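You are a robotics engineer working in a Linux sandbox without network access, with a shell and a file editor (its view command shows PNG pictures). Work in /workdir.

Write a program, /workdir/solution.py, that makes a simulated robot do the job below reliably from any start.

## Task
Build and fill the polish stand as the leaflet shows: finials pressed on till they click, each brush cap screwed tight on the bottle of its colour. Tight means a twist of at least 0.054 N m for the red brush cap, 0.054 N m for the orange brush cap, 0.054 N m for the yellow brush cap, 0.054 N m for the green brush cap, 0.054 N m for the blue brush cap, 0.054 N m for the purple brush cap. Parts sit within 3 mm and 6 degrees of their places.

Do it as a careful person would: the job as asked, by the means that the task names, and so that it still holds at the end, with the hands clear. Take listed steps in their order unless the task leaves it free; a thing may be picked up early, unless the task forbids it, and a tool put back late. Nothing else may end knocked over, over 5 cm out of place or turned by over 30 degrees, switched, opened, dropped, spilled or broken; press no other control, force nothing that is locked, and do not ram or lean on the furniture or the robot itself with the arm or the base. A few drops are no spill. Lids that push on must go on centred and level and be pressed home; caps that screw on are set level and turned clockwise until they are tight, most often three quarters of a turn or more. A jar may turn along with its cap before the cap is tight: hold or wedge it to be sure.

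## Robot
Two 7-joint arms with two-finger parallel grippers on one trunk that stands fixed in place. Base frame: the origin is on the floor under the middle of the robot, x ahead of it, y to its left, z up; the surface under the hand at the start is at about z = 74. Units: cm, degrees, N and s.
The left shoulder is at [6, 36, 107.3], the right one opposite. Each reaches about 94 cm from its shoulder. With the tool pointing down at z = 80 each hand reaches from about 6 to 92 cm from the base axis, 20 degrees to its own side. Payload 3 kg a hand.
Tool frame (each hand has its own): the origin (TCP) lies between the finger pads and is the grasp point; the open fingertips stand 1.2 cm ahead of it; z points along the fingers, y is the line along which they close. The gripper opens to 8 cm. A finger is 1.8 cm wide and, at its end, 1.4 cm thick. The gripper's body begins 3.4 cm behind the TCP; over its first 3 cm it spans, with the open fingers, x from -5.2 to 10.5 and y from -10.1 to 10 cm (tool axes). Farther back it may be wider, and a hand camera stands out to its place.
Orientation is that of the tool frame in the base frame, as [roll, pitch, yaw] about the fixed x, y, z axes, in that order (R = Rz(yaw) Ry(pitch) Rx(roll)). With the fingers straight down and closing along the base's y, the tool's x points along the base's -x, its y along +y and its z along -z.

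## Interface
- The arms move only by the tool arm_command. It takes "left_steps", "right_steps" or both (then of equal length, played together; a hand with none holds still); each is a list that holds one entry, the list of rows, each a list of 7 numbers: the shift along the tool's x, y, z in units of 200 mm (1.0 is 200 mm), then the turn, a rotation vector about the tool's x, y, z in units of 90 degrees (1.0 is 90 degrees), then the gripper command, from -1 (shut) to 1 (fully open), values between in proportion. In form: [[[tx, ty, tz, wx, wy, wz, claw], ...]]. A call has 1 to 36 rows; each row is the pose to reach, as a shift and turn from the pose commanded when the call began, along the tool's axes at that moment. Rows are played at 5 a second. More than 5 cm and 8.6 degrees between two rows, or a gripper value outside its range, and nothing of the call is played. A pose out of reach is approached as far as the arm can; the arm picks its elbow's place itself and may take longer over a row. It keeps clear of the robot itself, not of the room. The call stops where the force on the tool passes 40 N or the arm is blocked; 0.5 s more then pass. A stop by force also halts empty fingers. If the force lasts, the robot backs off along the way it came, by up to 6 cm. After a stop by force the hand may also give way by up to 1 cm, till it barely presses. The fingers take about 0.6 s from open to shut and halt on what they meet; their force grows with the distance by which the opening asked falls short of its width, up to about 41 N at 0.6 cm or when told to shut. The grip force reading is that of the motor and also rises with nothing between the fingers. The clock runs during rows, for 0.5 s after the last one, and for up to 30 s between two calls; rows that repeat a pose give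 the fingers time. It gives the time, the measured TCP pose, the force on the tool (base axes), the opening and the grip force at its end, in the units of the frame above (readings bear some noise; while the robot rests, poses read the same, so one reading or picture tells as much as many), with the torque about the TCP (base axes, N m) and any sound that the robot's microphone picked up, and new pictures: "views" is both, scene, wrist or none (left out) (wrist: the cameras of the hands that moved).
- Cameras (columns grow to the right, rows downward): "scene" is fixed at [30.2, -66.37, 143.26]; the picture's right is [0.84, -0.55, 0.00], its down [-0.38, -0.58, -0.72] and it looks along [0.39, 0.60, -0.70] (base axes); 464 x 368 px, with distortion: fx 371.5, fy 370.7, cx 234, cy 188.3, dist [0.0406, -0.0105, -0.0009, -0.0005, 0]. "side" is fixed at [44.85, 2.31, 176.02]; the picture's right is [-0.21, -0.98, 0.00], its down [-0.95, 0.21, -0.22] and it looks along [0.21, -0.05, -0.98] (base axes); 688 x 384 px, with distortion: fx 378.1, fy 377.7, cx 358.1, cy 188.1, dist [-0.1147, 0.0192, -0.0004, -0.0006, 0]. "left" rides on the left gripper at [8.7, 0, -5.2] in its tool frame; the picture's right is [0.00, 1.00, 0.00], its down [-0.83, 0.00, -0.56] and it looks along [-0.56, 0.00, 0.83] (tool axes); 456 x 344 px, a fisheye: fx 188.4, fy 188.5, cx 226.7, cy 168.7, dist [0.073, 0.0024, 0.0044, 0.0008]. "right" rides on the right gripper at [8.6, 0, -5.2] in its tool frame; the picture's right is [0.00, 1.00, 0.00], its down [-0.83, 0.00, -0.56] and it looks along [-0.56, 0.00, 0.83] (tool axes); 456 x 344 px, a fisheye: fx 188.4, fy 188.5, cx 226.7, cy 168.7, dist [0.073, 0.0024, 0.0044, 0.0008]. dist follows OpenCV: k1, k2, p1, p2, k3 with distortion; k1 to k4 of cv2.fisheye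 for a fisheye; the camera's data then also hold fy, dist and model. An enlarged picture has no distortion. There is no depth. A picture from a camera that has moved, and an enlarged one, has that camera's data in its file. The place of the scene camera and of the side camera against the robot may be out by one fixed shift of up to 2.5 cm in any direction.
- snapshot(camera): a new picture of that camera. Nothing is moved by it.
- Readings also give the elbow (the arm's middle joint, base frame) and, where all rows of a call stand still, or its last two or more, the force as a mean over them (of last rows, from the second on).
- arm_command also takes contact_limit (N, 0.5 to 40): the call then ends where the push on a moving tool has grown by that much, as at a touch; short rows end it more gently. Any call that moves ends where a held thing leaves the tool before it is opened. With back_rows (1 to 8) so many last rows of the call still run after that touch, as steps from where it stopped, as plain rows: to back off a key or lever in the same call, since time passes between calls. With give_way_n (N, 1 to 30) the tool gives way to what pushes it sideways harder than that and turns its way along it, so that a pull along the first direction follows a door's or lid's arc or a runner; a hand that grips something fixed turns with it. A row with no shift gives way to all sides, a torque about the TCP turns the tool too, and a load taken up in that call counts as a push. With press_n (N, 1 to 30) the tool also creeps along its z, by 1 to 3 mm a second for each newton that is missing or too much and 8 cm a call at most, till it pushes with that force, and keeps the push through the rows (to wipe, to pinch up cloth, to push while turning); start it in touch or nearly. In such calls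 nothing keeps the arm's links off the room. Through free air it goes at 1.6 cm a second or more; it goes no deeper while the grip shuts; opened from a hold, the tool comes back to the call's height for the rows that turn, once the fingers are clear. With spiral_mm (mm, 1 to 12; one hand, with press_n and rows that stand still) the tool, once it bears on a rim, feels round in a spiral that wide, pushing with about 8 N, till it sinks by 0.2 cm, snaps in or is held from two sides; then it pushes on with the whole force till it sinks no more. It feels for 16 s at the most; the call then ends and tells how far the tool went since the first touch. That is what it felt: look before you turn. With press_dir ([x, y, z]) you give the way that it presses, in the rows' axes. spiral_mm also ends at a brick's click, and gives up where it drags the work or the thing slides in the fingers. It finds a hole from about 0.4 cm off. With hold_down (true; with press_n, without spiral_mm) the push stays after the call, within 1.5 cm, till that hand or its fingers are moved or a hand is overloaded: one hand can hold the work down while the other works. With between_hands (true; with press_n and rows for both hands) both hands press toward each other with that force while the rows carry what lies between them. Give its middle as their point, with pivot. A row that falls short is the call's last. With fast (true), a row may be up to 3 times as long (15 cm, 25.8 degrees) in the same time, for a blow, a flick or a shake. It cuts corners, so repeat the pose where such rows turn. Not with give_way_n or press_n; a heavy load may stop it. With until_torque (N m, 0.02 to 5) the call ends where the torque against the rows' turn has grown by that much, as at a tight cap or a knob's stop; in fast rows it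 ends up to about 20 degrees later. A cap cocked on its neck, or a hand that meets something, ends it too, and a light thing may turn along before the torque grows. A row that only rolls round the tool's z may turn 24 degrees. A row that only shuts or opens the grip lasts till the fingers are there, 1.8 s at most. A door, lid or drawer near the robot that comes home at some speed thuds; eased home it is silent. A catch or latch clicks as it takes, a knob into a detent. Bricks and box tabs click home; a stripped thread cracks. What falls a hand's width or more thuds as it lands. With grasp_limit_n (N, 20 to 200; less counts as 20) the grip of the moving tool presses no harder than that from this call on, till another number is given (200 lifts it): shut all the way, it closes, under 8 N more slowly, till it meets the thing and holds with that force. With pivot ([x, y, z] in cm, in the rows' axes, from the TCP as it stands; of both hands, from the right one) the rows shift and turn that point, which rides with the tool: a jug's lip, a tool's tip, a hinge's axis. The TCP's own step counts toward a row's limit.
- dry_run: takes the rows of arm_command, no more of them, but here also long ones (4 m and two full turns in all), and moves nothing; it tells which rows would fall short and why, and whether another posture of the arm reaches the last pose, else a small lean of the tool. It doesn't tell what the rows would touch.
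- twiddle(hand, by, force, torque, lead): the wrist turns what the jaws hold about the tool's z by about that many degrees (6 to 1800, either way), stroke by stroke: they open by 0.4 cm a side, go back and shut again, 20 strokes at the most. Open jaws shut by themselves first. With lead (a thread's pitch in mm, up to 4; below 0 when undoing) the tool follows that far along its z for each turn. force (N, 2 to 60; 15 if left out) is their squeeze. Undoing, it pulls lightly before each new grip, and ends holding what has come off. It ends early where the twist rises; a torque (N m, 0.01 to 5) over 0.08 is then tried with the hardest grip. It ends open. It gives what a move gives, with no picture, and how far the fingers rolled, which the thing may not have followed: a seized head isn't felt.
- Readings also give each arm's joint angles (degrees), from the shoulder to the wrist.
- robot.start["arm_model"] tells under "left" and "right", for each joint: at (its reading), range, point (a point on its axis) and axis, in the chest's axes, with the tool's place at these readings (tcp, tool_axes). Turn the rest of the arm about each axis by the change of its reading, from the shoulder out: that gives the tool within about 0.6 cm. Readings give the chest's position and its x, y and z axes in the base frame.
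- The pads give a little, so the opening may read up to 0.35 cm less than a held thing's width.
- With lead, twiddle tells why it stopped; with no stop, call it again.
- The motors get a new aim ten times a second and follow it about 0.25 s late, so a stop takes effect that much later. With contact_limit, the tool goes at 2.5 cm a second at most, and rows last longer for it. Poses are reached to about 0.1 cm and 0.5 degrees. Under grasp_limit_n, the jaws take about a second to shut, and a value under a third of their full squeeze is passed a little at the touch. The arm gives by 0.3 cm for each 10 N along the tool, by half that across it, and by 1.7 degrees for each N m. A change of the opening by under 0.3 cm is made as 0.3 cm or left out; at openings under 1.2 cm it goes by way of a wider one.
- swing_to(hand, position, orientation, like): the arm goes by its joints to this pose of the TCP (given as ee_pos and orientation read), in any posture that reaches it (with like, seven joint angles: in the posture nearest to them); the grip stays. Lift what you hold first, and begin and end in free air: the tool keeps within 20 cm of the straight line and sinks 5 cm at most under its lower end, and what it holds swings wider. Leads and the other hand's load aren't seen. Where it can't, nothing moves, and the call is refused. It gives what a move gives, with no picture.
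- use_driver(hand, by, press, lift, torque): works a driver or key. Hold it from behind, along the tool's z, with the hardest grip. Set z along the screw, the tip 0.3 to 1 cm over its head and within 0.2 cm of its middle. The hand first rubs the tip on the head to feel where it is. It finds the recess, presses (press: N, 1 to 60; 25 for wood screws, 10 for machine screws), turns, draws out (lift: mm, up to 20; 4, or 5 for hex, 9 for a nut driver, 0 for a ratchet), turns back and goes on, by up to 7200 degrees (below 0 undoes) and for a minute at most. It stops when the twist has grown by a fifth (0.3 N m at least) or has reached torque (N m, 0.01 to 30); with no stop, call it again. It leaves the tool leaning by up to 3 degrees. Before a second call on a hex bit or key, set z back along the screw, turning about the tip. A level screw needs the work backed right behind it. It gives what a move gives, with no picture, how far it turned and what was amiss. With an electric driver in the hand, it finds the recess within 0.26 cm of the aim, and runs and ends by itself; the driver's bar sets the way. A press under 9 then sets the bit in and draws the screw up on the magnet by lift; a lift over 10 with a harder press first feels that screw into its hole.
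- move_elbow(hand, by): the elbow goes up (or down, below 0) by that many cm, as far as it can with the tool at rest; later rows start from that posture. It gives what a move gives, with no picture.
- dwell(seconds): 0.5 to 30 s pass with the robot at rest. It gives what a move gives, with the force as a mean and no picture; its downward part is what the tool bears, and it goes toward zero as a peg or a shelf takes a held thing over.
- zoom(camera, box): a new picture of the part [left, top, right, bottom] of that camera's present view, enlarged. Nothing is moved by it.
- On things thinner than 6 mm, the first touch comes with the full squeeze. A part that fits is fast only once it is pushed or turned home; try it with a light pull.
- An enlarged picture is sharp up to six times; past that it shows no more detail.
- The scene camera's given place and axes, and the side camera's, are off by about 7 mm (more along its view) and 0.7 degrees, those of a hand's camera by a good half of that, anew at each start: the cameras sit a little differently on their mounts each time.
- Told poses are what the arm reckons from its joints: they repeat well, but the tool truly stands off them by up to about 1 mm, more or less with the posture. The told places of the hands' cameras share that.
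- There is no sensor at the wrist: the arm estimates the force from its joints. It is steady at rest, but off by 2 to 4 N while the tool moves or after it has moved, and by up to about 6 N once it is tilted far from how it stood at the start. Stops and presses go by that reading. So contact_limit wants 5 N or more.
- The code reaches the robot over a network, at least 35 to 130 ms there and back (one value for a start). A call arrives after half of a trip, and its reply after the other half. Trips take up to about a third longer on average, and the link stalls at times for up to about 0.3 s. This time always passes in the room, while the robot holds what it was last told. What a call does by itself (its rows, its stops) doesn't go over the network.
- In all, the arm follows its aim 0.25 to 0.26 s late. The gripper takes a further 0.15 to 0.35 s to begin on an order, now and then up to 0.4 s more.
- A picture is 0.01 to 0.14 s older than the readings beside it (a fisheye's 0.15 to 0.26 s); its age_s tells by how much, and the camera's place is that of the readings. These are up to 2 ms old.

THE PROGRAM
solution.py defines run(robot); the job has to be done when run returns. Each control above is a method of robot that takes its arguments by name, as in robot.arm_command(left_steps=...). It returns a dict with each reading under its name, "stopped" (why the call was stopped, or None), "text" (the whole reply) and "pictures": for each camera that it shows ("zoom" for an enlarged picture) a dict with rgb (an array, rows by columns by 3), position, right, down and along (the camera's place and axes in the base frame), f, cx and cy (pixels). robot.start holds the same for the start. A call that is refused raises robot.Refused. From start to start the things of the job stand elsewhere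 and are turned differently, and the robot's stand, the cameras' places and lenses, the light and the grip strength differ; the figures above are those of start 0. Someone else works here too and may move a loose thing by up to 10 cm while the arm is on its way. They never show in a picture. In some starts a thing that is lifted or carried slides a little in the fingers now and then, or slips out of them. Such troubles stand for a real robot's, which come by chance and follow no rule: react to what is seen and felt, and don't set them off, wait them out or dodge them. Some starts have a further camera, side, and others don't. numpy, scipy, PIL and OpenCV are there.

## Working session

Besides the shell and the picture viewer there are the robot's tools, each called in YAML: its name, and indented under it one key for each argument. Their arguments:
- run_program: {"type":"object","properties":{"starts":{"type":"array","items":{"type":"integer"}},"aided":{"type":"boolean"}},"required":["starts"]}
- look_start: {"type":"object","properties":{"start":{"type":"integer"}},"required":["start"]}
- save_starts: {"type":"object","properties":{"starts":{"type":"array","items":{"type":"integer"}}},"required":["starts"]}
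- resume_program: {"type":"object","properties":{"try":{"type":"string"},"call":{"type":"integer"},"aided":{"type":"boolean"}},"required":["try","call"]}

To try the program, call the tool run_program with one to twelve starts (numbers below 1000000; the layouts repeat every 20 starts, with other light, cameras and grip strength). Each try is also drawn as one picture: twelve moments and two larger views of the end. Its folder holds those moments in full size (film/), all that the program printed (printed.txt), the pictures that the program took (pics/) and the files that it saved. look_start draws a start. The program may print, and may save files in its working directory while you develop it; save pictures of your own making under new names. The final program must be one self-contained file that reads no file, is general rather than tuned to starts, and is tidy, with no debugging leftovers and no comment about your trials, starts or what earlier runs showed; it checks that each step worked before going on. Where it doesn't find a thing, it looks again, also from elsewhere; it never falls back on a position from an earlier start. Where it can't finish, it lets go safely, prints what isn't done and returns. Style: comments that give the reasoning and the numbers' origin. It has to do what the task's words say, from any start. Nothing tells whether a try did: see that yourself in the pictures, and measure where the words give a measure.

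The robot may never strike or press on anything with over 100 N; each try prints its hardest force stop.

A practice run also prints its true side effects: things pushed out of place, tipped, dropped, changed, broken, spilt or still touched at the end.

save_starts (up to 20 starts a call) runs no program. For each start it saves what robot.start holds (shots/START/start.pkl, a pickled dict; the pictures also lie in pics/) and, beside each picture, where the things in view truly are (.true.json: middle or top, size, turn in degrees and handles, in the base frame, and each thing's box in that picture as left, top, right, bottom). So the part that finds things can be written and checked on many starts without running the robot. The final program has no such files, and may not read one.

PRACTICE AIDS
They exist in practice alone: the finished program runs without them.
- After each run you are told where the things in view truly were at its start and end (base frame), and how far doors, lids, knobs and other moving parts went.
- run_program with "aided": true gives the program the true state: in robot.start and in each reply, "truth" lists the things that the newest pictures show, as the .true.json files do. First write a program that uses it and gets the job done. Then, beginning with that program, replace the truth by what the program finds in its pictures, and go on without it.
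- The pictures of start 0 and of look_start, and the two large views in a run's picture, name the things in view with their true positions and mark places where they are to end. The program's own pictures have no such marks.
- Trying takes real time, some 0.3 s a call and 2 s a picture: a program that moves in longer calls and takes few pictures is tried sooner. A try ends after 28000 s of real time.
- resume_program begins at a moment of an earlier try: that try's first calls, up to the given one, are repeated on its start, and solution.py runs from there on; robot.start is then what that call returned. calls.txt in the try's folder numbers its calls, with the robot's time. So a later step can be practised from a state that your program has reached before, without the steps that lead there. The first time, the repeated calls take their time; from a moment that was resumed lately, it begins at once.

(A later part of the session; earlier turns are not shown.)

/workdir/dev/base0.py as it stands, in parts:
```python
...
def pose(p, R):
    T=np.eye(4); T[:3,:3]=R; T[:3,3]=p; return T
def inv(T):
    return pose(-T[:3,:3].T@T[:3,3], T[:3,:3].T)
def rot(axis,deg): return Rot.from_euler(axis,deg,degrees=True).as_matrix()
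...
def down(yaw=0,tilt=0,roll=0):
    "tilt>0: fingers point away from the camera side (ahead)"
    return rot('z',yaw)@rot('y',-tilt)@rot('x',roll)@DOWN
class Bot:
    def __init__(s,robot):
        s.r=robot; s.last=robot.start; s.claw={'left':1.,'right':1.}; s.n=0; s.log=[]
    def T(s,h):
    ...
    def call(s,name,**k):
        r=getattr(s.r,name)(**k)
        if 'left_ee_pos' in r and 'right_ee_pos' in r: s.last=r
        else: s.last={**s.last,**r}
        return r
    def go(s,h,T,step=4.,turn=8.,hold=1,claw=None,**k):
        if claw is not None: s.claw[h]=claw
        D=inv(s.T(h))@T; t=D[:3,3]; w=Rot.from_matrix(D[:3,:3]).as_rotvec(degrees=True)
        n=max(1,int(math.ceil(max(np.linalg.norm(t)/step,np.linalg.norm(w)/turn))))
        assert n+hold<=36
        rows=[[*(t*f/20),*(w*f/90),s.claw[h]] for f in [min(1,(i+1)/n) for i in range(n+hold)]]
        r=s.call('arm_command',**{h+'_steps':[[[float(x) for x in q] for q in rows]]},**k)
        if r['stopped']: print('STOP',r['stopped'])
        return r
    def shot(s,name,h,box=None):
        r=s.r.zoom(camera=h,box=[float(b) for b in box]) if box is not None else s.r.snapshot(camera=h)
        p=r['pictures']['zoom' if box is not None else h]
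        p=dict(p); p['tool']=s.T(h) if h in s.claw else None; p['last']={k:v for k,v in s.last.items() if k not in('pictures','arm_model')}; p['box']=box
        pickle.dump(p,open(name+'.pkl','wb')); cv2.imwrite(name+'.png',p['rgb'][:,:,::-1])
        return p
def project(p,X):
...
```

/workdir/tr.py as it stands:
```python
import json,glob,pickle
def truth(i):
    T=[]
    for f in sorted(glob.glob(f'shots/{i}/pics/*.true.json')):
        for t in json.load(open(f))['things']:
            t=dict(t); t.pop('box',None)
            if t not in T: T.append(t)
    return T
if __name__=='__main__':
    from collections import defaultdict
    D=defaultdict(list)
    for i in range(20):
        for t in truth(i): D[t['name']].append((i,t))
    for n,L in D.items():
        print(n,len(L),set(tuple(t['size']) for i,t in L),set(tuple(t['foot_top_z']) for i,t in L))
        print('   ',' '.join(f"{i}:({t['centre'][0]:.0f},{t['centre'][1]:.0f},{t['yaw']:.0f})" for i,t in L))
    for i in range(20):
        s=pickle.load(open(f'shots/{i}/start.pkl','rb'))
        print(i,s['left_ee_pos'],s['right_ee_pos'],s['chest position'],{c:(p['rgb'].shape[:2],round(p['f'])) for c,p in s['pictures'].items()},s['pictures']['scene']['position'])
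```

```bash
cd /workdir; head -c 2200 runs/003_start2/printed.txt; cat > mont.py <<'EOF'
import sys,cv2,numpy as np
def mont(files,cols=3,size=456,out='/workdir/v/a.png'):
    ims=[]
    for f in files:
        im=cv2.imread(f) if isinstance(f,str) else f
        s=size/max(im.shape[:2]); im=cv2.resize(im,None,fx=s,fy=s,interpolation=cv2.INTER_AREA if s<1 else cv2.INTER_CUBIC)
        ims.append(im)
    H=max(i.shape[0] for i in ims); W=max(i.shape[1] for i in ims)
    ims=[cv2.copyMakeBorder(i,0,H-i.shape[0],0,W-i.shape[1],0) for i in ims]
    while len(ims)%cols: ims.append(np.zeros_like(ims[0]))
    cv2.imwrite(out,np.vstack([np.hstack(ims[i:i+cols]) for i in range(0,len(ims),cols)]))
if __name__=='__main__':
    mont(sys.argv[3:],int(sys.argv[1]),int(sys.argv[2]))
EOF
cd runs/003_start2; python3 ../../mont.py 3 456 slab1.png slab2.png fin.png bar.png bar2.png riser.png bot.png rack.png sign.png tips.png tips2.png tips3.png
```

```text
[{"name": "marble slab", "centre": [67.9, -20.0, 78.0], "size": [23.6, 16.0, 8.0], "yaw": -93.0, "tilt": 0, "foot_top_z": [74.0, 82.0]}, {"name": "riser block", "centre": [78.4, -48.5, 75.7], "size": [22.4, 4.6, 3.4], "yaw": -90.0, "tilt": 0, "foot_top_z": [74.0, 77.4]}, {"name": "well bar", "centre": [47.4, -37.0, 74.7], "size": [22.4, 4.6, 1.4], "yaw": -93.0, "tilt": 0, "foot_top_z": [74.0, 75.4]}, {"name": "well bar", "centre": [60.5, -47.7, 74.7], "size": [22.4, 4.6, 1.4], "yaw": -60.0, "tilt": 0, "foot_top_z": [74.0, 75.4]}, {"name": "colour sign", "centre": [81.3, 2.8, 82.6], "size": [14.0, 0.4, 16.5], "yaw": -89.0, "tilt": 0, "foot_top_z": [74.4, 90.9]}, {"name": "red polish bottle", "centre": [65.1, -3.7, 76.3], "size": [2.6, 2.6, 4.7], "yaw": -123.0, "tilt": 0, "foot_top_z": [74.0, 78.7]}, {"name": "orange polish bottle", "centre":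 [50.3, -7.4, 76.3], "size": [2.6, 2.6, 4.7], "yaw": -122.0, "tilt": 0, "foot_top_z": [74.0, 78.7]}, {"name": "yellow polish bottle", "centre": [67.2, 18.8, 76.3], "size": [2.6, 2.6, 4.7], "yaw": -69.0, "tilt": 0, "foot_top_z": [74.0, 78.7]}, {"name": "green polish bottle", "centre": [66.0, 9.4, 76.3], "size": [2.6, 2.6, 4.7], "yaw": -126.0, "tilt": 0, "foot_top_z": [74.0, 78.7]}, {"name": "blue polish bottle", "centre": [49.2, 4.4, 76.3], "size": [2.6, 2.6, 4.7], "yaw": -94.0, "tilt": 0, "foot_top_z": [74.0, 78.7]}, {"name": "purple polish bottle", "centre": [55.7, -1.2, 76.3], "size": [2.6, 2.6, 4.7], "yaw": -63.0, "tilt": 0, "foot_top_z"
slab0 [ 62.1 -20.   93.4] [ 62.09 -20.03  93.36] [-180.0, 0.0, -179.9] [7.2, 16.0, 8.9, 119.2, -3.5, 45.0, 18.2]
slab1 [ 62.1 -20.   93.4] [ 62.2  -20.04  93.34] [-180.0, 0.0, -179.9] [7.2, 16.2, 8.9, 119.0, -3.5, 45.0, 18.2]
{'position': array([ 53.51, -19.99,  98.49]), 'right': array([-5.e-04,  1.e+00,  9.e-04]), 'down': array([ 8.265e-01, -1.000e-04,  5.629e-01]), 'along': array([ 0.5629,  0.001 , -0.8265]), 'f': 325.1, 'cx': 227.8, 'cy': 227.8, 'age_s': 0.176, 'box': [114.024, 83.69999999999999, 339.376, 253.7]} (456, 456, 3)
slab2 [ 66.4 -10.   91.1] [66.38 -9.95 91.14] [180.0, 0.0, 179.6] [14.6, 29.6, 9.8, 101.9, -6.4, 49.1, 27.7]
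{'position': array([57.67, -9.84, 96.25]), 'right': ar
```

View /workdir/v/a.png

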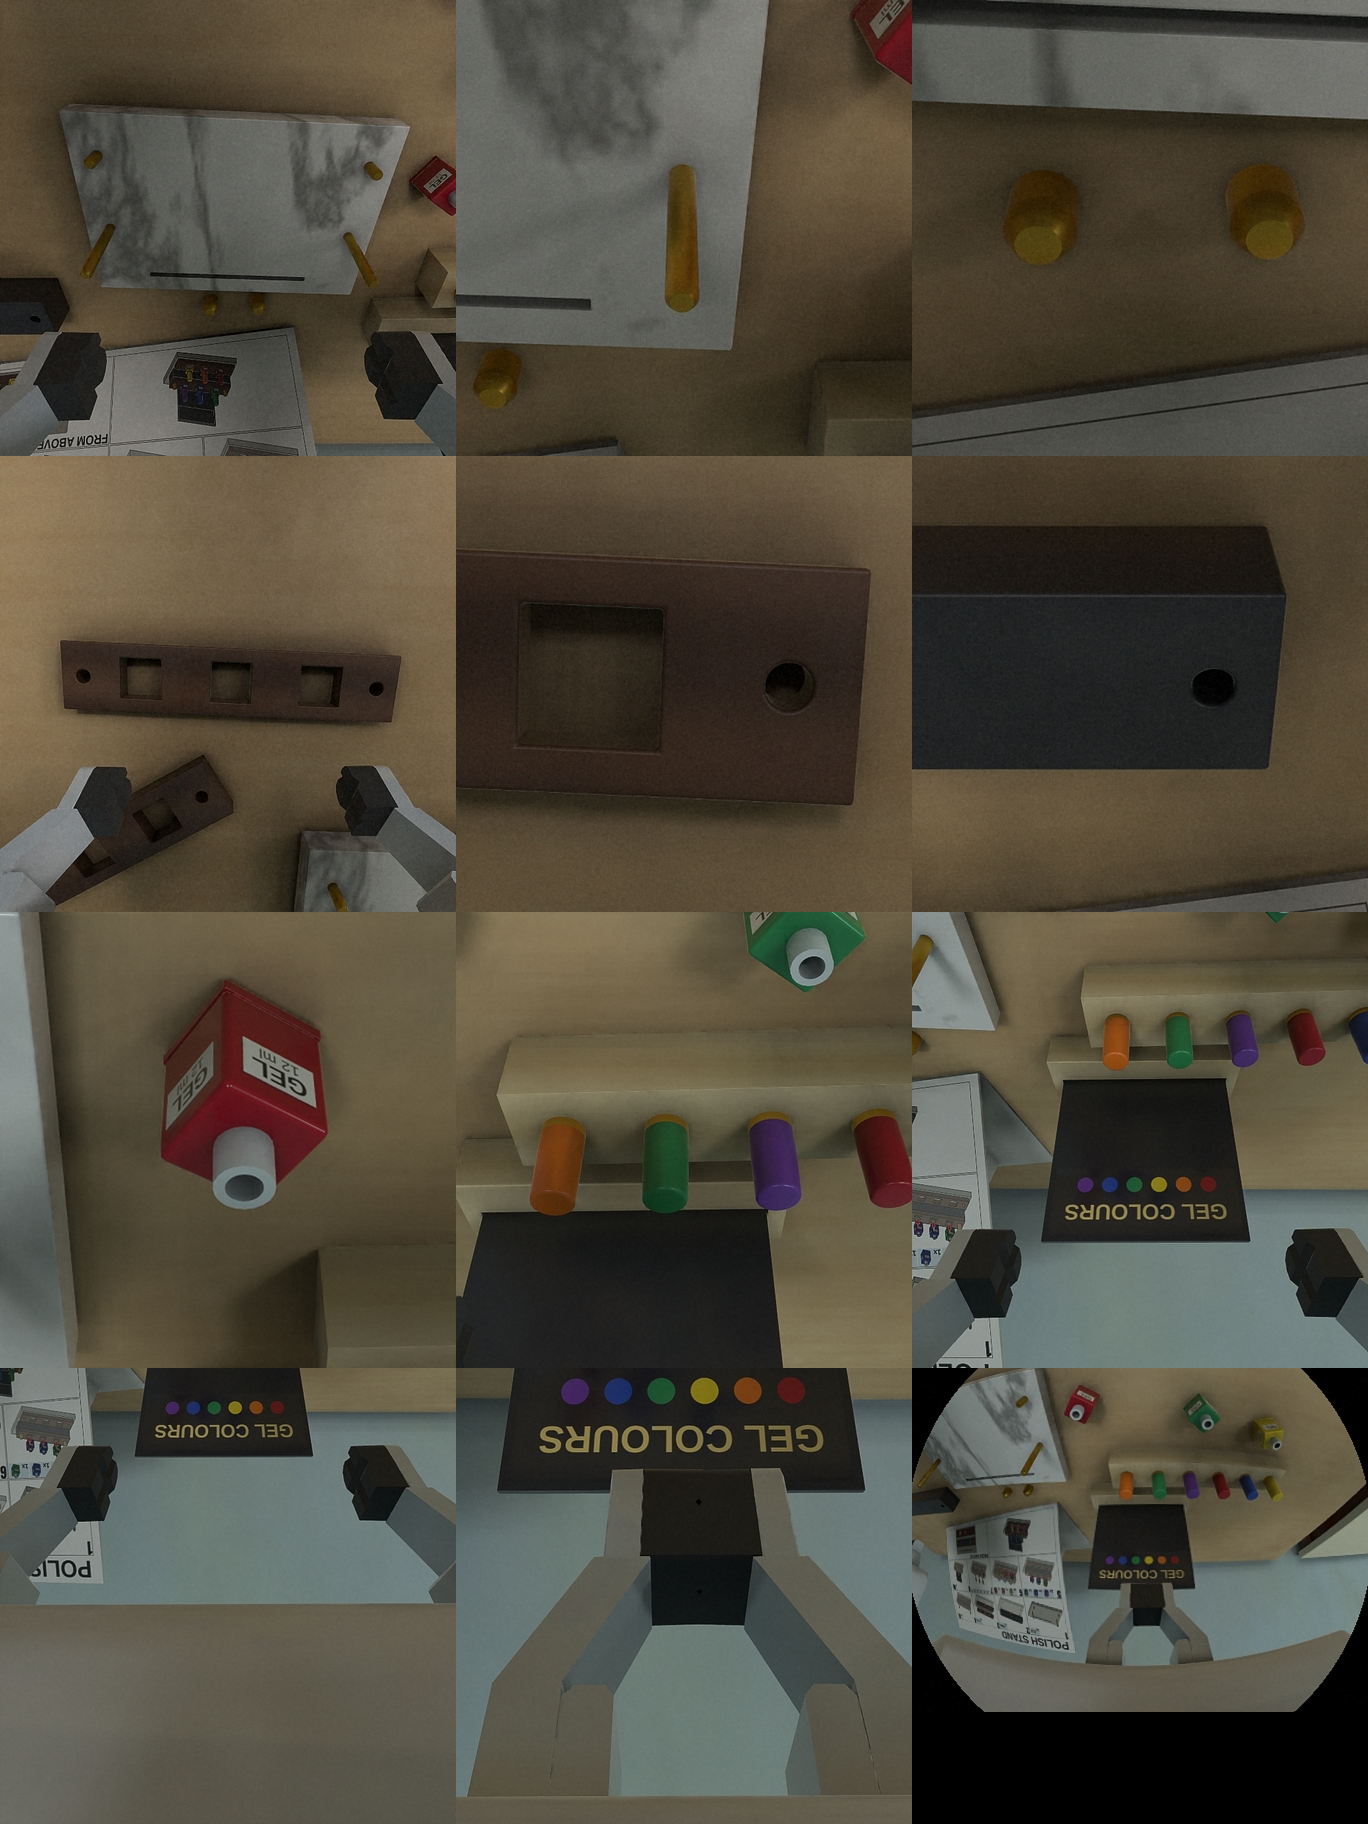

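```bash
cd /workdir; cat > reach.py <<'EOF'
import numpy as np
from tr import truth
S={'left':np.array([6,36,107.3]),'right':np.array([6,-36,107.3])}
def wd(h,p,d):
    v=p-20.7*d-S[h]; a=d@v.T if d.ndim==1 else (v*d).sum(-1); 
    b=np.sqrt((v*v).sum(-1)-a*a); return np.hypot(a,b-8.8)
for i in range(20):
    t=[t for t in truth(i) if t['name']=='colour sign'][0]
    y=np.radians(t['yaw']); ex=np.array([np.cos(y),np.sin(y),0]); n=np.array([-np.sin(y),np.cos(y),0]); ez=np.array([0,0,1.])
    c=np.array(t['centre']); out=[]
    for h in S:
        res=[]
        for mis in range(0,60,1):
            best=(1e9,)
            for sx in (-1,1):
                p=c+ex*sx*6+ez*7.6
                for a in range(-90,91,5):
                    d=(-ez*np.cos(np.radians(a))+ex*np.sin(np.radians(a)))*np.cos(np.radians(mis))+n*np.sin(np.radians(mis))
                    best=min(best,(wd(h,p,d),sx,a))
            if mis==0: b0=best
            if best[0]<71.5: break
        out.append(f"{h}: aligned {b0[0]:.1f} mis {mis} side {best[1]} a {best[2]} ({best[0]:.1f})")
    print(i,t['centre'][:2],t['yaw'],' | '.join(out))
EOF
python3 reach.py
cat > dev/e2.py <<'EOF'
def run(robot):
    b=Bot(robot)
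    sc=robot.start['pictures']['scene']
    P=np.array([55,-35,112.]); v=P-sc['position']; v/=np.linalg.norm(v)
    z=np.array([0,0,-1.]); z-=v*(z@v); z/=np.linalg.norm(z)
    def snap(n):
        c=project(sc,P-z*8)[0]; b.shot(n,'scene',[c[0]-100,c[1]-80,c[0]+100,c[1]+80]); print(n,b.T('right').round(2),b.last['right_joint angles'])
    R=np.c_[np.cross(v,z),v,z]
    b.go('right',pose(P,R),hold=3); snap('hy')
    b.go('right',pose(P,R@rot('z',90)),hold=3); snap('hx')
    b.go('right',pose(P,R),hold=3)
    b.go('right',pose(P,R@rot('z',-90)),hold=3); snap('hx2')
    b.go('right',pose(P,R@rot('z',-90)),hold=5,claw=-1); snap('hx3')
    # precision of small moves
    T0=pose([65,-25,95],down(90))
    b.go('right',T0,hold=1)
    def err(T):
        D=inv(T)@b.T('right'); return (D[:3,3]*10).round(1),Rot.from_matrix(D[:3,:3]).as_rotvec(degrees=True).round(2)
    rng=np.random.default_rng(0)
    for k in range(6):
        T=T0@pose(rng.uniform(-4,4,3),rot('z',rng.uniform(-20,20)))
        for j in range(4):
            b.go('right',T,hold=2); print(k,j,*err(T),b.last['right_contact_force'],b.last['right_ft_torque'])
        b.call('dwell',seconds=2); print('  dwell',*err(T))
    print(b.last['text'])
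EOF
cat dev/base0.py dev/e2.py > solution.py
```

```text
0 [93.0, 7.6] -100.0 left: aligned 81.8 mis 37 side -1 a 20 (71.5) | right: aligned 77.2 mis 59 side 1 a -30 (72.9)
1 [83.3, 3.0] -108.0 left: aligned 74.9 mis 10 side -1 a 5 (71.5) | right: aligned 64.3 mis 0 side 1 a -75 (64.3)
2 [81.3, 2.8] -89.0 left: aligned 67.1 mis 0 side -1 a 60 (67.1) | right: aligned 68.9 mis 0 side 1 a -60 (68.9)
3 [82.8, -1.3] -91.0 left: aligned 70.0 mis 0 side -1 a 60 (70.0) | right: aligned 68.8 mis 0 side 1 a -60 (68.8)
4 [83.6, 7.0] -86.0 left: aligned 67.7 mis 0 side -1 a 60 (67.7) | right: aligned 73.2 mis 6 side 1 a -60 (71.4)
5 [82.5, 7.1] -101.0 left: aligned 71.8 mis 1 side -1 a 25 (71.5) | right: aligned 66.8 mis 0 side 1 a -70 (66.8)
6 [88.6, 2.3] -74.0 left: aligned 68.9 mis 0 side -1 a 70 (68.9) | right: aligned 81.2 mis 34 side 1 a -25 (71.4)
7 [84.9, 3.9] -100.0 left: aligned 74.5 mis 9 side -1 a 35 (71.4) | right: aligned 68.6 mis 0 side 1 a -70 (68.6)
8 [94.9, -17.8] -111.0 left: aligned 93.5 mis 59 side -1 a 75 (81.9) | right: aligned 72.3 mis 3 side 1 a -70 (71.5)
9 [86.4, -0.2] -87.0 left: aligned 71.8 mis 1 side -1 a 65 (71.5) | right: aligned 74.0 mis 8 side 1 a -55 (71.5)
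10 [91.7, 19.7] -117.0 left: aligned 75.1 mis 11 side 1 a -45 (71.5) | right: aligned 76.4 mis 59 side 1 a -80 (76.2)
11 [84.7, 7.1] -98.0 left: aligned 73.2 mis 5 side -1 a 35 (71.4) | right: aligned 69.9 mis 0 side 1 a -70 (69.9)
12 [88.1, -1.5] -110.0 left: aligned 81.2 mis 33 side -1 a 5 (71.5) | right: aligned 67.3 mis 0 side 1 a -75 (67.3)
13 [90.3, 0.3] -78.0 left: aligned 72.2 mis 3 side -1 a 70 (71.4) | right: aligned 81.2 mis 35 side 1 a -35 (71.5)
14 [83.1, 7.3] -97.0 left: aligned 71.2 mis 0 side -1 a 35 (71.2) | right: aligned 68.7 mis 0 side 1 a -70 (68.7)
15 [86.3, 5.1] -81.0 left: aligned 68.7 mis 0 side -1 a 65 (68.7) | right: aligned 77.3 mis 20 side 1 a -50 (71.3)
16 [84.7, 2.8] -67.0 left: aligned 62.9 mis 0 side -1 a 75 (62.9) | right: aligned 78.8 mis 23 side 1 a 5 (71.4)
17 [89.9, -0.9] -100.0 left: aligned 80.3 mis 32 side -1 a 45 (71.4) | right: aligned 72.4 mis 4 side 1 a -70 (71.4)
18 [88.5, 1.8] -59.0 left: aligned 64.8 mis 0 side -1 a 75 (64.8) | right: aligned 81.4 mis 35 side -1 a 15 (71.3)
19 [86.6, 4.9] -67.0 left: aligned 64.3 mis 0 side -1 a 70 (64.3) | right: aligned 81.4 mis 34 side 1 a 0 (71.5)
```

run_program:
  starts: [2]
  aided: true

```text
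start 2: the program crashed; ended at 2 s after 2 calls; force stops 0; side effects: none; picture: runs/004_start2/film.png
truly, at the start (base frame, cm): marble slab middle [67.9, -20.0, 78.0], turned -93.0 degrees; riser block middle [78.4, -48.5, 75.7], turned -90.0 degrees; well bar middle [47.4, -37.0, 74.7], turned -93.0 degrees; well bar middle [60.5, -47.7, 74.7], turned -60.0 degrees; colour sign middle [81.3, 2.8, 82.6], turned -89.0 degrees; red polish bottle middle [65.1, -3.7, 76.3], turned -123.0 degrees; orange polish bottle middle [50.3, -7.4, 76.3], turned -122.0 degrees; yellow polish bottle middle [67.2, 18.8, 76.3], turned -69.0 degrees; green polish bottle middle [66.0, 9.4, 76.3], turned -126.0 degrees; blue polish bottle middle [49.2, 4.4, 76.3], turned -94.0 degrees; purple polish bottle middle [55.7, -1.2, 76.3], turned -63.0 degrees; brass finial middle [79.1, -17.2, 74.9], turned -115.0 degrees; brass finial middle [79.3, -22.1, 74.9], turned -89.0 degrees; red brush cap middle [74.2, 13.4, 77.8], turned -88.0 degrees; orange brush cap middle [74.6, 0.8, 77.8], turned -88.0 degrees; yellow brush cap middle [73.8, 21.8, 77.8], turned -88.0 degrees
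truly, at the end (base frame, cm): marble slab middle [67.9, -20.0, 78.0], turned -93.0 degrees; riser block middle [78.4, -48.5, 75.7], turned -90.0 degrees; well bar middle [47.4, -37.0, 74.7], turned -93.0 degrees; well bar middle [60.5, -47.7, 74.7], turned -60.0 degrees; colour sign middle [81.3, 2.8, 82.6], turned -89.0 degrees; red polish bottle middle [65.1, -3.7, 76.3], turned -123.0 degrees; orange polish bottle middle [50.3, -7.4, 76.3], turned -122.0 degrees; yellow polish bottle middle [67.2, 18.8, 76.3], turned -69.0 degrees; green polish bottle middle [66.0, 9.4, 76.3], turned -126.0 degrees; blue polish bottle middle [49.2, 4.4, 76.3], turned -94.0 degrees; purple polish bottle middle [55.7, -1.2, 76.3], turned -63.0 degrees; brass finial middle [79.1, -17.2, 74.9], turned -115.0 degrees; brass finial middle [79.3, -22.1, 74.9], turned -89.0 degrees; red brush cap middle [74.2, 13.4, 77.8], turned -88.0 degrees; orange brush cap middle [74.6, 0.8, 77.8], turned -88.0 degrees; yellow brush cap middle [73.8, 21.8, 77.8], turned -88.0 degrees
Traceback (most recent call last):
  File "solution.py", line 58, in run
    b.go('right',pose(P,R),hold=3); snap('hy')
                                    ~~~~^^^^^^
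  File "solution.py", line 56, in snap
    c=project(sc,P-z*8)[0]; b.shot(n,'scene',[c[0]-100,c[1]-80,c[0]+100,c[1]+80]); print(n,b.T('right').round(2),b.last['right_joint angles'])
                            ~~~~~~^^^^^^^^^^^^^^^^^^^^^^^^^^^^^^^^^^^^^^^^^^^^^^^
  File "solution.py", line 34, in shot
    r=s.r.zoom(camera=h,box=[float(b) for b in box]) if box is not None else s.r.snapshot(camera=h)
      ~~~~~~~~^^^^^^^^^^^^^^^^^^^^^^^^^^^^^^^^^^^^^^
Refused: -1.9966113214928214 is not a number from 0 to 368
```

```bash
cd /workdir; python3 - <<'EOF'
s=open('dev/base0.py').read()
s=s.replace("""    def shot(s,name,h,box=None):
""","""    def shot(s,name,h,box=None):
        if box is not None:
            H,W=s.r.start['pictures'][h]['rgb'].shape[:2]; box=list(np.clip(box,0,[W,H,W,H]))
""")
open('dev/base0.py','w').write(s)
s=open('dev/e2.py').read()
s=s.replace("P=np.array([55,-35,112.])","P=np.array([55,-40,100.])")
s+="""
    b.go('right',pose([50,-50,100],down(0)))
    # push tests with shut fingers
    def push(h,p,d,R,lim=8):
        p=np.array(p,float)
        b.go(h,pose(p+[0,0,20],R),claw=-1); b.go(h,pose(p,R),contact_limit=10)
        r=b.go(h,pose(p+d,R),step=.3,contact_limit=lim); print('push',p,b.T(h)[:3,3],r[h+'_contact_force'],r['stopped'])
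        b.go(h,pose(p,R)); b.go(h,pose(p+[0,0,22],R))
    push('left',[73.7,27.5,77],[0,-5,0],down(0))
    b.go('left',pose([60,20,105],down(0)))
    b.go('left',pose([80.5,15,105],down(90,0)))
    push('left',[81,15,76],[0,-5,0],down(90,30,0))
    b.shot('sc','side',[120,80,360,230])
    b.go('left',pose([50,40,105],down(0)))
    push('right',[66,-34.5,75.7],[0,3,0],down(0),25)
"""
open('dev/e2.py','w').write(s)
EOF
sed -i 's/down(90,30,0)/down(90,-30,0)/' dev/e2.py; sed -i "s/push('left',\[81,15,76\],\[0,-5,0\],down(90,-30,0))/b.go('left',pose([81,15,105],down(-90,30)));push('left',[81,15,76],[0,-5,0],down(-90,20))/" dev/e2.py; sed -i "/pose(\[80.5,15,105\],down(90,0))/d" dev/e2.py; tail -14 dev/e2.py
cat dev/base0.py dev/e2.py > solution.py
```

```text
    b.go('right',pose([50,-50,100],down(0)))
    # push tests with shut fingers
    def push(h,p,d,R,lim=8):
        p=np.array(p,float)
        b.go(h,pose(p+[0,0,20],R),claw=-1); b.go(h,pose(p,R),contact_limit=10)
        r=b.go(h,pose(p+d,R),step=.3,contact_limit=lim); print('push',p,b.T(h)[:3,3],r[h+'_contact_force'],r['stopped'])
        b.go(h,pose(p,R)); b.go(h,pose(p+[0,0,22],R))
    push('left',[73.7,27.5,77],[0,-5,0],down(0))
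    b.go('left',pose([60,20,105],down(0)))
    b.go('left',pose([81,15,105],down(-90,30)));push('left',[81,15,76],[0,-5,0],down(-90,20))
    b.shot('sc','side',[120,80,360,230])
    b.go('left',pose([50,40,105],down(0)))
    push('right',[66,-34.5,75.7],[0,3,0],down(0),25)
```

run_program:
  starts: [2]
  aided: true

```text
start 2: the program ran to its end; ended at 123 s after 60 calls; force stops 0; side effects: none; picture: runs/005_start2/film.png
truly, at the start (base frame, cm): marble slab middle [67.9, -20.0, 78.0], turned -93.0 degrees; riser block middle [78.4, -48.5, 75.7], turned -90.0 degrees; well bar middle [47.4, -37.0, 74.7], turned -93.0 degrees; well bar middle [60.5, -47.7, 74.7], turned -60.0 degrees; colour sign middle [81.3, 2.8, 82.6], turned -89.0 degrees; red polish bottle middle [65.1, -3.7, 76.3], turned -123.0 degrees; orange polish bottle middle [50.3, -7.4, 76.3], turned -122.0 degrees; yellow polish bottle middle [67.2, 18.8, 76.3], turned -69.0 degrees; green polish bottle middle [66.0, 9.4, 76.3], turned -126.0 degrees; blue polish bottle middle [49.2, 4.4, 76.3], turned -94.0 degrees; purple polish bottle middle [55.7, -1.2, 76.3], turned -63.0 degrees; brass finial middle [79.1, -17.2, 74.9], turned -115.0 degrees; brass finial middle [79.3, -22.1, 74.9], turned -89.0 degrees; red brush cap middle [74.2, 13.4, 77.8], turned -88.0 degrees; orange brush cap middle [74.6, 0.8, 77.8], turned -88.0 degrees; yellow brush cap middle [73.8, 21.8, 77.8], turned -88.0 degrees
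truly, at the end (base frame, cm): marble slab middle [67.9, -19.7, 78.0], turned -93.0 degrees; riser block middle [78.4, -48.5, 75.7], turned -90.0 degrees; well bar middle [47.4, -37.0, 74.7], turned -93.0 degrees; well bar middle [60.5, -47.7, 74.7], turned -60.0 degrees; colour sign middle [81.3, 2.8, 82.6], turned -89.0 degrees; red polish bottle middle [65.1, -3.7, 76.3], turned -123.0 degrees; orange polish bottle middle [50.3, -7.4, 76.3], turned -122.0 degrees; yellow polish bottle middle [67.2, 18.8, 76.3], turned -69.0 degrees; green polish bottle middle [66.0, 9.4, 76.3], turned -126.0 degrees; blue polish bottle middle [49.2, 4.4, 76.3], turned -94.0 degrees; purple polish bottle middle [55.7, -1.2, 76.3], turned -63.0 degrees; brass finial middle [79.1, -17.2, 74.9], turned -115.0 degrees; brass finial middle [79.3, -22.1, 74.9], turned -89.0 degrees; red brush cap middle [74.2, 13.3, 77.8], turned -88.0 degrees; orange brush cap middle [74.6, 0.7, 77.8], turned -88.0 degrees; yellow brush cap middle [73.8, 21.8, 77.8], turned -92.0 degrees
-0.7, 0.1, 0.5] [-0.01, -0.07, 0.11]
5 2 [-0.1  0.5 -0. ] [0.3  0.   0.01] [0.1, 1.2, -0.1] [-0.14, 0.0, 0.11]
5 3 [-0.1  0.4 -0. ] [-0.2  -0.1   0.01] [0.3, 0.6, 0.5] [-0.08, 0.05, 0.09]
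  dwell [-0.1  0.4 -0. ] [-0.2  -0.1   0.01]
time_s: 64.6
left_ee_pos: [57.04, 12.37, 99.52]
left_orientation: [180.0, 0.0, 180.0]
left_contact_force: [0.0, 0.8, -0.4]
left_mean force: [-0.27, 0.96, -0.43]
left_ft_torque: [0.02, 0.11, 0.13]
left_finger_gap: 8.0
left_grip_force: 0.0
left_joint angles: [19.9, 7.4, 5.0, 121.0, -0.8, 51.7, 25.4]
left_elbow: [17.2, 31.19, 137.62]
right_ee_pos: [67.97, -21.21, 93.64]
right_orientation: [179.8, 0.1, -95.9]
right_contact_force: [0.4, 0.7, 0.5]
right_mean force: [0.36, 0.64, 0.51]
right_ft_torque: [-0.11, 0.05, 0.08]
right_finger_gap: 0.0
right_grip_force: 18.0
right_joint angles: [-39.7, 43.9, 63.0, 103.6, -44.4, 61.7, -44.0]
right_elbow: [29.61, -46.11, 127.52]
chest position: [0.01, 0.0, 107.31]
chest axes: [[1.0, 0.0, 0.0], [0.0, 1.0, 0.0], [0.0, 0.0, 1.0]]
STOP stopped in row 6 (left hand): the force on the tool changed by as much as was asked; the commanded pose now lies on the row's line, as far along as the tool got
STOP stopped in row 9 (left hand): the force on the tool changed by as much as was asked; the commanded pose now lies on the row's line, as far along as the tool got
push [73.7 27.5 77. ] [73.89 25.51 77.66] [-1.0, -1.0, -1.7] stopped in row 9 (left hand): the force on the tool changed by as much as was asked; the commanded pose now lies on the row's line, as far along as the tool got
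STOP stopped in row 6 (left hand): the force on the tool changed by as much as was asked; the commanded pose now lies on the row's line, as far along as the tool got
STOP stopped in row 4 (left hand): the force on the tool changed by as much as was asked; the commanded pose now lies on the row's line, as far along as the tool got
push [81. 15. 76.] [81.02 14.64 78.19] [0.1, 0.0, 3.6] stopped in row 4 (left hand): the force on the tool changed by as much as was asked; the commanded pose now lies on the row's line, as far along as the tool got
STOP stopped in row 10 (right hand): the force on the tool changed by as much as was asked; the commanded pose now lies on the row's line, as far along as the tool got
push [ 66.  -34.5  75.7] [ 66.03 -32.99  75.77] [0.2, -0.3, 0.3] stopped in row 10 (right hand): the force on the tool changed by as much as was asked; the commanded pose now lies on the row's line, as far along as the tool got
```

```bash
cd /workdir/runs/005_start2; grep -E "^[0-9] |dwell" printed.txt; tail -25 calls.txt | cut -c1-200; python3 ../../mont.py 3 464 hy.png hx.png hx2.png hx3.png sc.png film/11*.png
```

```text
0 0 [ 0.5 -0.9 -0.3] [ 0.    0.1  -0.06] [-1.9, 0.8, 0.5] [-0.04, -0.34, -0.02]
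0 1 [-0.2  0.5 -0.2] [ 0.1   0.1  -0.06] [-0.6, 0.3, 0.9] [0.04, -0.25, -0.07]
0 2 [-0.3  0.6 -0.2] [ 0.    0.1  -0.06] [-0.7, 0.2, 0.9] [0.03, -0.26, -0.07]
0 3 [ 0.1 -0.6 -0.2] [ 0.1   0.1  -0.06] [-0.3, -0.7, 2.1] [0.13, -0.16, -0.04]
  dwell [ 0.1 -0.6 -0.2] [ 0.    0.1  -0.06]
1 0 [0.1 0.4 0.3] [-0.2  -0.3   0.02] [0.1, 0.5, -0.4] [0.0, -0.01, 0.06]
1 1 [-1.  -0.6  0.4] [-0.1   0.2   0.02] [0.2, -0.3, 0.5] [-0.04, -0.02, 0.12]
1 2 [ 0.5  0.3 -0.4] [-0.2  -0.3   0.02] [-0.3, -0.4, -0.2] [0.06, -0.07, 0.17]
1 3 [ 0.4  0.4 -0.4] [0.3  0.2  0.02] [-0.8, 0.3, -0.5] [0.01, -0.12, 0.19]
  dwell [ 0.4  0.4 -0.4] [0.3  0.2  0.02]
2 0 [-0.2 -0.6  0.6] [-0.1  -0.2   0.09] [-0.7, -1.0, 0.8] [0.01, 0.02, -0.06]
2 1 [-0.2 -0.5 -0.6] [-0.1  -0.1   0.19] [-0.9, -1.1, 0.9] [0.02, -0.05, -0.07]
2 2 [0.2 0.6 0.6] [0.3  0.1  0.19] [-1.5, -0.4, 1.3] [0.0, -0.06, -0.07]
2 3 [-0.   0.1 -0.5] [-0.1   0.2  -0.31] [-1.2, 0.2, 0.3] [-0.16, -0.17, 0.01]
  dwell [ 0.  -0.  -0.5] [-0.1   0.2  -0.31]
3 0 [-0.   0.2  0.5] [-0.1  -0.1  -0.13] [-1.3, 0.1, 1.0] [-0.15, 0.02, 0.12]
3 1 [-0.1  0.3  0.5] [-0.1  -0.1  -0.13] [-1.3, 0.1, 1.1] [-0.15, 0.02, 0.13]
3 2 [ 0.1 -0.7 -0.7] [0.4  0.1  0.37] [-1.0, -0.5, 0.0] [-0.09, -0.01, 0.06]
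3 3 [ 0.1 -0.1  0.2] [-0.1  -0.1  -0.13] [-0.7, 0.4, 1.0] [-0.14, 0.03, 0.07]
  dwell [ 0.1 -0.1  0.1] [-0.1  -0.1  -0.13]
4 0 [-0.4  0.3  0.6] [-0.2   0.1  -0.11] [0.0, -0.4, 0.5] [-0.08, -0.1, -0.14]
4 1 [-0.1 -0.2 -0.8] [-0.2   0.   -0.11] [0.3, 0.0, 0.7] [-0.09, -0.07, -0.15]
4 2 [ 0.2 -0.1  0.1] [0.3  0.1  0.39] [-0.6, -0.8, 1.0] [0.0, -0.16, -0.1]
4 3 [ 0.1 -0.1  0.2] [-0.2   0.   -0.21] [-1.0, -0.3, 0.8] [-0.07, -0.18, -0.05]
  dwell [ 0.1 -0.1  0.1] [-0.2   0.   -0.21]
5 0 [ 0.2 -0.3 -0.2] [0.3  0.   0.01] [-0.1, 0.3, 0.1] [0.01, 0.01, 0.13]
5 1 [ 0.2 -0.3 -0.1] [-0.2  -0.    0.01] [-0.7, 0.1, 0.5] [-0.01, -0.07, 0.11]
5 2 [-0.1  0.5 -0. ] [0.3  0.   0.01] [0.1, 1.2, -0.1] [-0.14, 0.0, 0.11]
5 3 [-0.1  0.4 -0. ] [-0.2  -0.1   0.01] [0.3, 0.6, 0.5] [-0.08, 0.05, 0.09]
  dwell [-0.1  0.4 -0. ] [-0.2  -0.1   0.01]
36 58.6 s arm_command
37 59.7 s arm_command
38 60.9 s arm_command
39 62.1 s arm_command
40 64.6 s dwell
41 67.6 s arm_command
42 69.7 s arm_command
43 78.6 s arm_command
44 81.0 s arm_command
45 82.0 s arm_command
46 83.9 s arm_command
47 85.7 s arm_command
48 88.9 s arm_command
49 90.2 s arm_command
50 98.4 s arm_command
51 99.8 s arm_command
52 100.8 s arm_command
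53 102.7 s arm_command
54 102.8 s zoom
55 106.0 s arm_command
56 108.3 s arm_command
57 117.0 s arm_command
58 119.6 s arm_command
59 120.6 s arm_command
60 122.5 s arm_command
```

View /workdir/v/a.png

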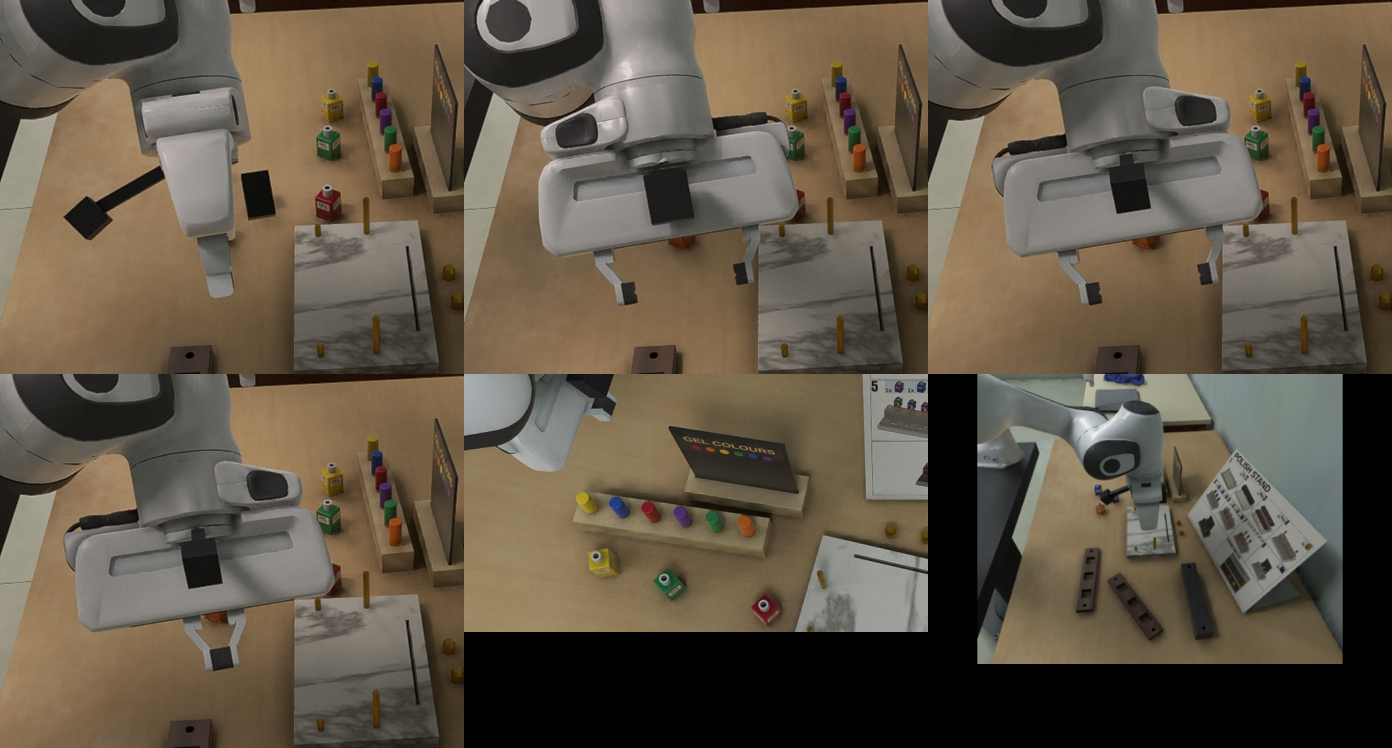

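```bash
cd /workdir; python3 - <<'EOF'
s=open('dev/base0.py').read()
s=s.replace("s.n=0; s.log=[]","s.n=0; s.log=[]; s.cmd={h:s.T(h) for h in s.claw}")
s=s.replace("D=inv(s.T(h))@T;","D=inv(s.cmd[h])@T;")
s=s.replace("""        if r['stopped']: print('STOP',r['stopped'])
""","""        if r['stopped']: print('STOP',r['stopped']); s.cmd[h]=s.T(h)
        else: s.cmd[h]=T
""")
s+='''
def aim(tgt,dist,yaw,tilt):
    R=down(yaw,tilt); along=R@np.array([-.56,0,.83]); cam=np.array(tgt)-along*dist
    return pose(cam-R@np.array([8.7,0,-5.2]),R)
def cbox(half): return [226.7-half,168.7-half,226.7+half,168.7+half]
'''
open('dev/base0.py','w').write(s)
EOF
cat > dev/e3.py <<'EOF'
import time
def run(robot):
    b=Bot(robot); t0=time.time()
    def tr(r,n): print([ (t['centre'],t['yaw'],t['tilt']) for t in r.get('truth',[]) if n in t['name']])
    b.go('left',pose([78,2.8,100],down(0)),claw=-1)
    b.go('left',pose([78,2.8,90.8],down(0)))
    for x in (80,80.5,81,81.5,82):
        r=b.go('left',pose([x,2.8,90.8],down(0)),step=.25,contact_limit=8,views='wrist'); print(x,b.T('left')[:3,3],r['left_contact_force']); tr(r,'sign')
        if r['stopped']: break
    r=b.go('left',pose([78,2.8,90.8],down(0)),step=.25,views='wrist'); tr(r,'sign')
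    b.go('left',pose([70.5,14,95],down(0)))
    b.go('left',pose([70.5,14,78.3],down(0)))
    for x in (71.3,71.8,72.3):
        r=b.go('left',pose([x,14,78.3],down(0)),step=.25,contact_limit=8,views='wrist'); print(x,b.T('left')[:3,3],r['left_contact_force']); tr(r,'cap')
        if r['stopped']: break
    b.go('left',pose([70.5,14,78.3],down(0)))
    b.go('left',pose([70.5,14,95],down(0)))
    b.go('left',pose([50,35,105],down(0)),claw=1)
    print('real',time.time()-t0,b.last['time_s'])
    T0=pose([65,-25,95],down(90))
    b.go('right',T0,hold=1)
    def err(T):
        D=inv(T)@b.T('right'); return (D[:3,3]*10).round(1),Rot.from_matrix(D[:3,:3]).as_rotvec(degrees=True).round(2)
    rng=np.random.default_rng(0)
    for k in range(8):
        T=T0@pose(rng.uniform(-4,4,3),rot('z',rng.uniform(-20,20)))
        b.go('right',T,hold=1); print(k,'big',*err(T))
        b.go('right',T,hold=2); print(k,'same',*err(T))
        T=T@pose([0,0,1],np.eye(3)); b.go('right',T,step=.2,hold=1); print(k,'down',*err(T))
        for j in range(3):
            T=T@pose([.03,0,0],rot('z',.15)); b.go('right',T,hold=1); print(k,'tiny',*err(T))
    print('real',time.time()-t0,b.last['time_s'])
EOF
cat dev/base0.py dev/e3.py > solution.py
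```

```text
(no output)
```

run_program:
  starts: [2]
  aided: true

```text
start 2: the program ran to its end; ended at 88 s after 65 calls; force stops 0; side effects: none; picture: runs/006_start2/film.png
truly, at the start (base frame, cm): marble slab middle [67.9, -20.0, 78.0], turned -93.0 degrees; riser block middle [78.4, -48.5, 75.7], turned -90.0 degrees; well bar middle [47.4, -37.0, 74.7], turned -93.0 degrees; well bar middle [60.5, -47.7, 74.7], turned -60.0 degrees; colour sign middle [81.3, 2.8, 82.6], turned -89.0 degrees; red polish bottle middle [65.1, -3.7, 76.3], turned -123.0 degrees; orange polish bottle middle [50.3, -7.4, 76.3], turned -122.0 degrees; yellow polish bottle middle [67.2, 18.8, 76.3], turned -69.0 degrees; green polish bottle middle [66.0, 9.4, 76.3], turned -126.0 degrees; blue polish bottle middle [49.2, 4.4, 76.3], turned -94.0 degrees; purple polish bottle middle [55.7, -1.2, 76.3], turned -63.0 degrees; brass finial middle [79.1, -17.2, 74.9], turned -115.0 degrees; brass finial middle [79.3, -22.1, 74.9], turned -89.0 degrees; red brush cap middle [74.2, 13.4, 77.8], turned -88.0 degrees; orange brush cap middle [74.6, 0.8, 77.8], turned -88.0 degrees; yellow brush cap middle [73.8, 21.8, 77.8], turned -88.0 degrees
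truly, at the end (base frame, cm): marble slab middle [67.9, -20.0, 78.0], turned -93.0 degrees; riser block middle [78.4, -48.5, 75.7], turned -90.0 degrees; well bar middle [47.4, -37.0, 74.7], turned -93.0 degrees; well bar middle [60.5, -47.7, 74.7], turned -60.0 degrees; colour sign middle [81.3, 2.8, 82.6], turned -89.0 degrees; red polish bottle middle [65.1, -3.7, 76.3], turned -123.0 degrees; orange polish bottle middle [50.3, -7.4, 76.3], turned -122.0 degrees; yellow polish bottle middle [67.2, 18.8, 76.3], turned -69.0 degrees; green polish bottle middle [66.0, 9.4, 76.3], turned -126.0 degrees; blue polish bottle middle [49.2, 4.4, 76.3], turned -94.0 degrees; purple polish bottle middle [55.7, -1.2, 76.3], turned -63.0 degrees; brass finial middle [79.1, -17.2, 74.9], turned -115.0 degrees; brass finial middle [79.3, -22.1, 74.9], turned -89.0 degrees; red brush cap middle [74.2, 13.4, 77.8], turned -88.0 degrees; orange brush cap middle [74.6, 0.8, 77.8], turned -88.0 degrees; yellow brush cap middle [73.8, 21.8, 77.8], turned -88.0 degrees
.6, -0.3, -0.7]
[([74.2, 13.4, 77.8], -88.0, 0), ([74.6, 0.8, 77.8], -88.0, 0), ([73.8, 21.8, 77.8], -88.0, 0)]
71.8 [69.42 14.48 78.24] [-1.7, -1.0, -1.5]
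[([74.2, 13.4, 77.8], -88.0, 0), ([74.6, 0.8, 77.8], -88.0, 0), ([73.8, 21.8, 77.8], -88.0, 0)]
72.3 [69.94 14.4  78.23] [-2.0, -0.5, -1.3]
[([74.2, 13.4, 77.8], -88.0, 0), ([74.6, 0.8, 77.8], -88.0, 0), ([73.8, 21.8, 77.8], -88.0, 0)]
real 15.386033773422241 26.0
0 big [ 0.3  0.3 -0.3] [ 0.2  -0.1   0.24]
0 same [ 0.2  0.3 -0.2] [ 0.2  -0.1   0.24]
0 down [ 0.4  0.  -0.3] [ 0.2  -0.1   0.24]
0 tiny [ 0.1  0.  -0.4] [ 0.2  -0.1   0.09]
0 tiny [-0.2  0.  -0.4] [ 0.2  -0.1  -0.06]
0 tiny [ 0.4  0.5 -0.3] [ 0.2  -0.1  -0.21]
1 big [0.4 0.1 0.2] [-0.1  -0.3   0.02]
1 same [0.3 0.  0.2] [-0.1  -0.3   0.02]
1 down [ 0.7 -0.2  0.3] [-0.1  -0.2  -0.08]
1 tiny [ 0.4 -0.2  0.2] [-0.1  -0.3  -0.23]
1 tiny [ 0.3 -0.3  0.2] [-0.1   0.1   0.02]
1 tiny [ 0.  -0.3  0.1] [-0.1   0.1  -0.13]
2 big [ 0.5 -0.1  0.1] [-0.1   0.2   0.19]
2 same [ 0.5 -0.1 -0.1] [-0.1   0.2   0.29]
2 down [0.3 0.  0. ] [-0.1   0.2   0.29]
2 tiny [ 0.   0.  -0.1] [-0.1   0.2   0.14]
2 tiny [-0.3  0.  -0.1] [-0.1   0.2  -0.01]
2 tiny [ 0.3  0.3 -0.2] [-0.1   0.2  -0.16]
3 big [ 1.   0.5 -0.1] [-0.   -0.2  -0.03]
3 same [ 0.2  0.1 -0.3] [ 0.1  -0.2  -0.03]
3 down [ 0.2  0.1 -0.3] [ 0.1  -0.2  -0.03]
3 tiny [-0.1  0.1 -0.4] [ 0.1  -0.2  -0.18]
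3 tiny [ 0.3  0.1 -0.2] [ 0.1  -0.2   0.07]
3 tiny [ 0.   0.1 -0.1] [ 0.1  -0.2  -0.08]
4 big [ 0.2  0.8 -0.3] [ 0.1  -0.1  -0.01]
4 same [ 0.2  0.7 -0.1] [-0.   -0.1  -0.01]
4 down [ 0.3  0.2 -0.1] [ 0.1  -0.1  -0.11]
4 tiny [ 0.   0.2 -0.2] [ 0.1  -0.1  -0.26]
4 tiny [ 0.8  0.6 -0.1] [ 0.1  -0.1   0.09]
4 tiny [ 0.5  0.6 -0.2] [ 0.1  -0.1  -0.06]
5 big [ 1.1  0.1 -0.3] [0.1  0.1  0.21]
5 same [ 0.2  0.4 -0.2] [0.1  0.1  0.21]
5 down [0.1 0.6 0.4] [0.1  0.1  0.21]
5 tiny [-0.3  0.5  0.2] [0.1  0.1  0.06]
5 tiny [ 0.5  0.3 -0. ] [ 0.1  -0.   -0.09]
5 tiny [ 0.1  0.4 -0. ] [0.1  0.   0.26]
6 big [0.5 0.3 0.1] [ 0.1  -0.1   0.17]
6 same [0.4 0.2 0.2] [0.1  0.   0.07]
6 down [0.4 0.1 0.1] [0.1  0.   0.07]
6 tiny [0.1 0.1 0.1] [ 0.1  -0.   -0.08]
6 tiny [-0.2  0.1  0.1] [ 0.1  -0.   -0.23]
6 tiny [0.5 0.1 0.2] [0.1  0.   0.12]
7 big [ 0.4 -0.   0.3] [-0.   -0.    0.04]
7 same [ 0.5 -0.   0.2] [-0.   -0.    0.04]
7 down [ 0.1 -0.2 -0.1] [-0.1  -0.    0.04]
7 tiny [-0.2 -0.2 -0.3] [-0.    0.   -0.11]
7 tiny [ 0.9 -0.1 -0.3] [-0.    0.   -0.26]
7 tiny [ 0.5 -0.1 -0.3] [0.   0.   0.09]
real 40.471863746643066 87.9
```

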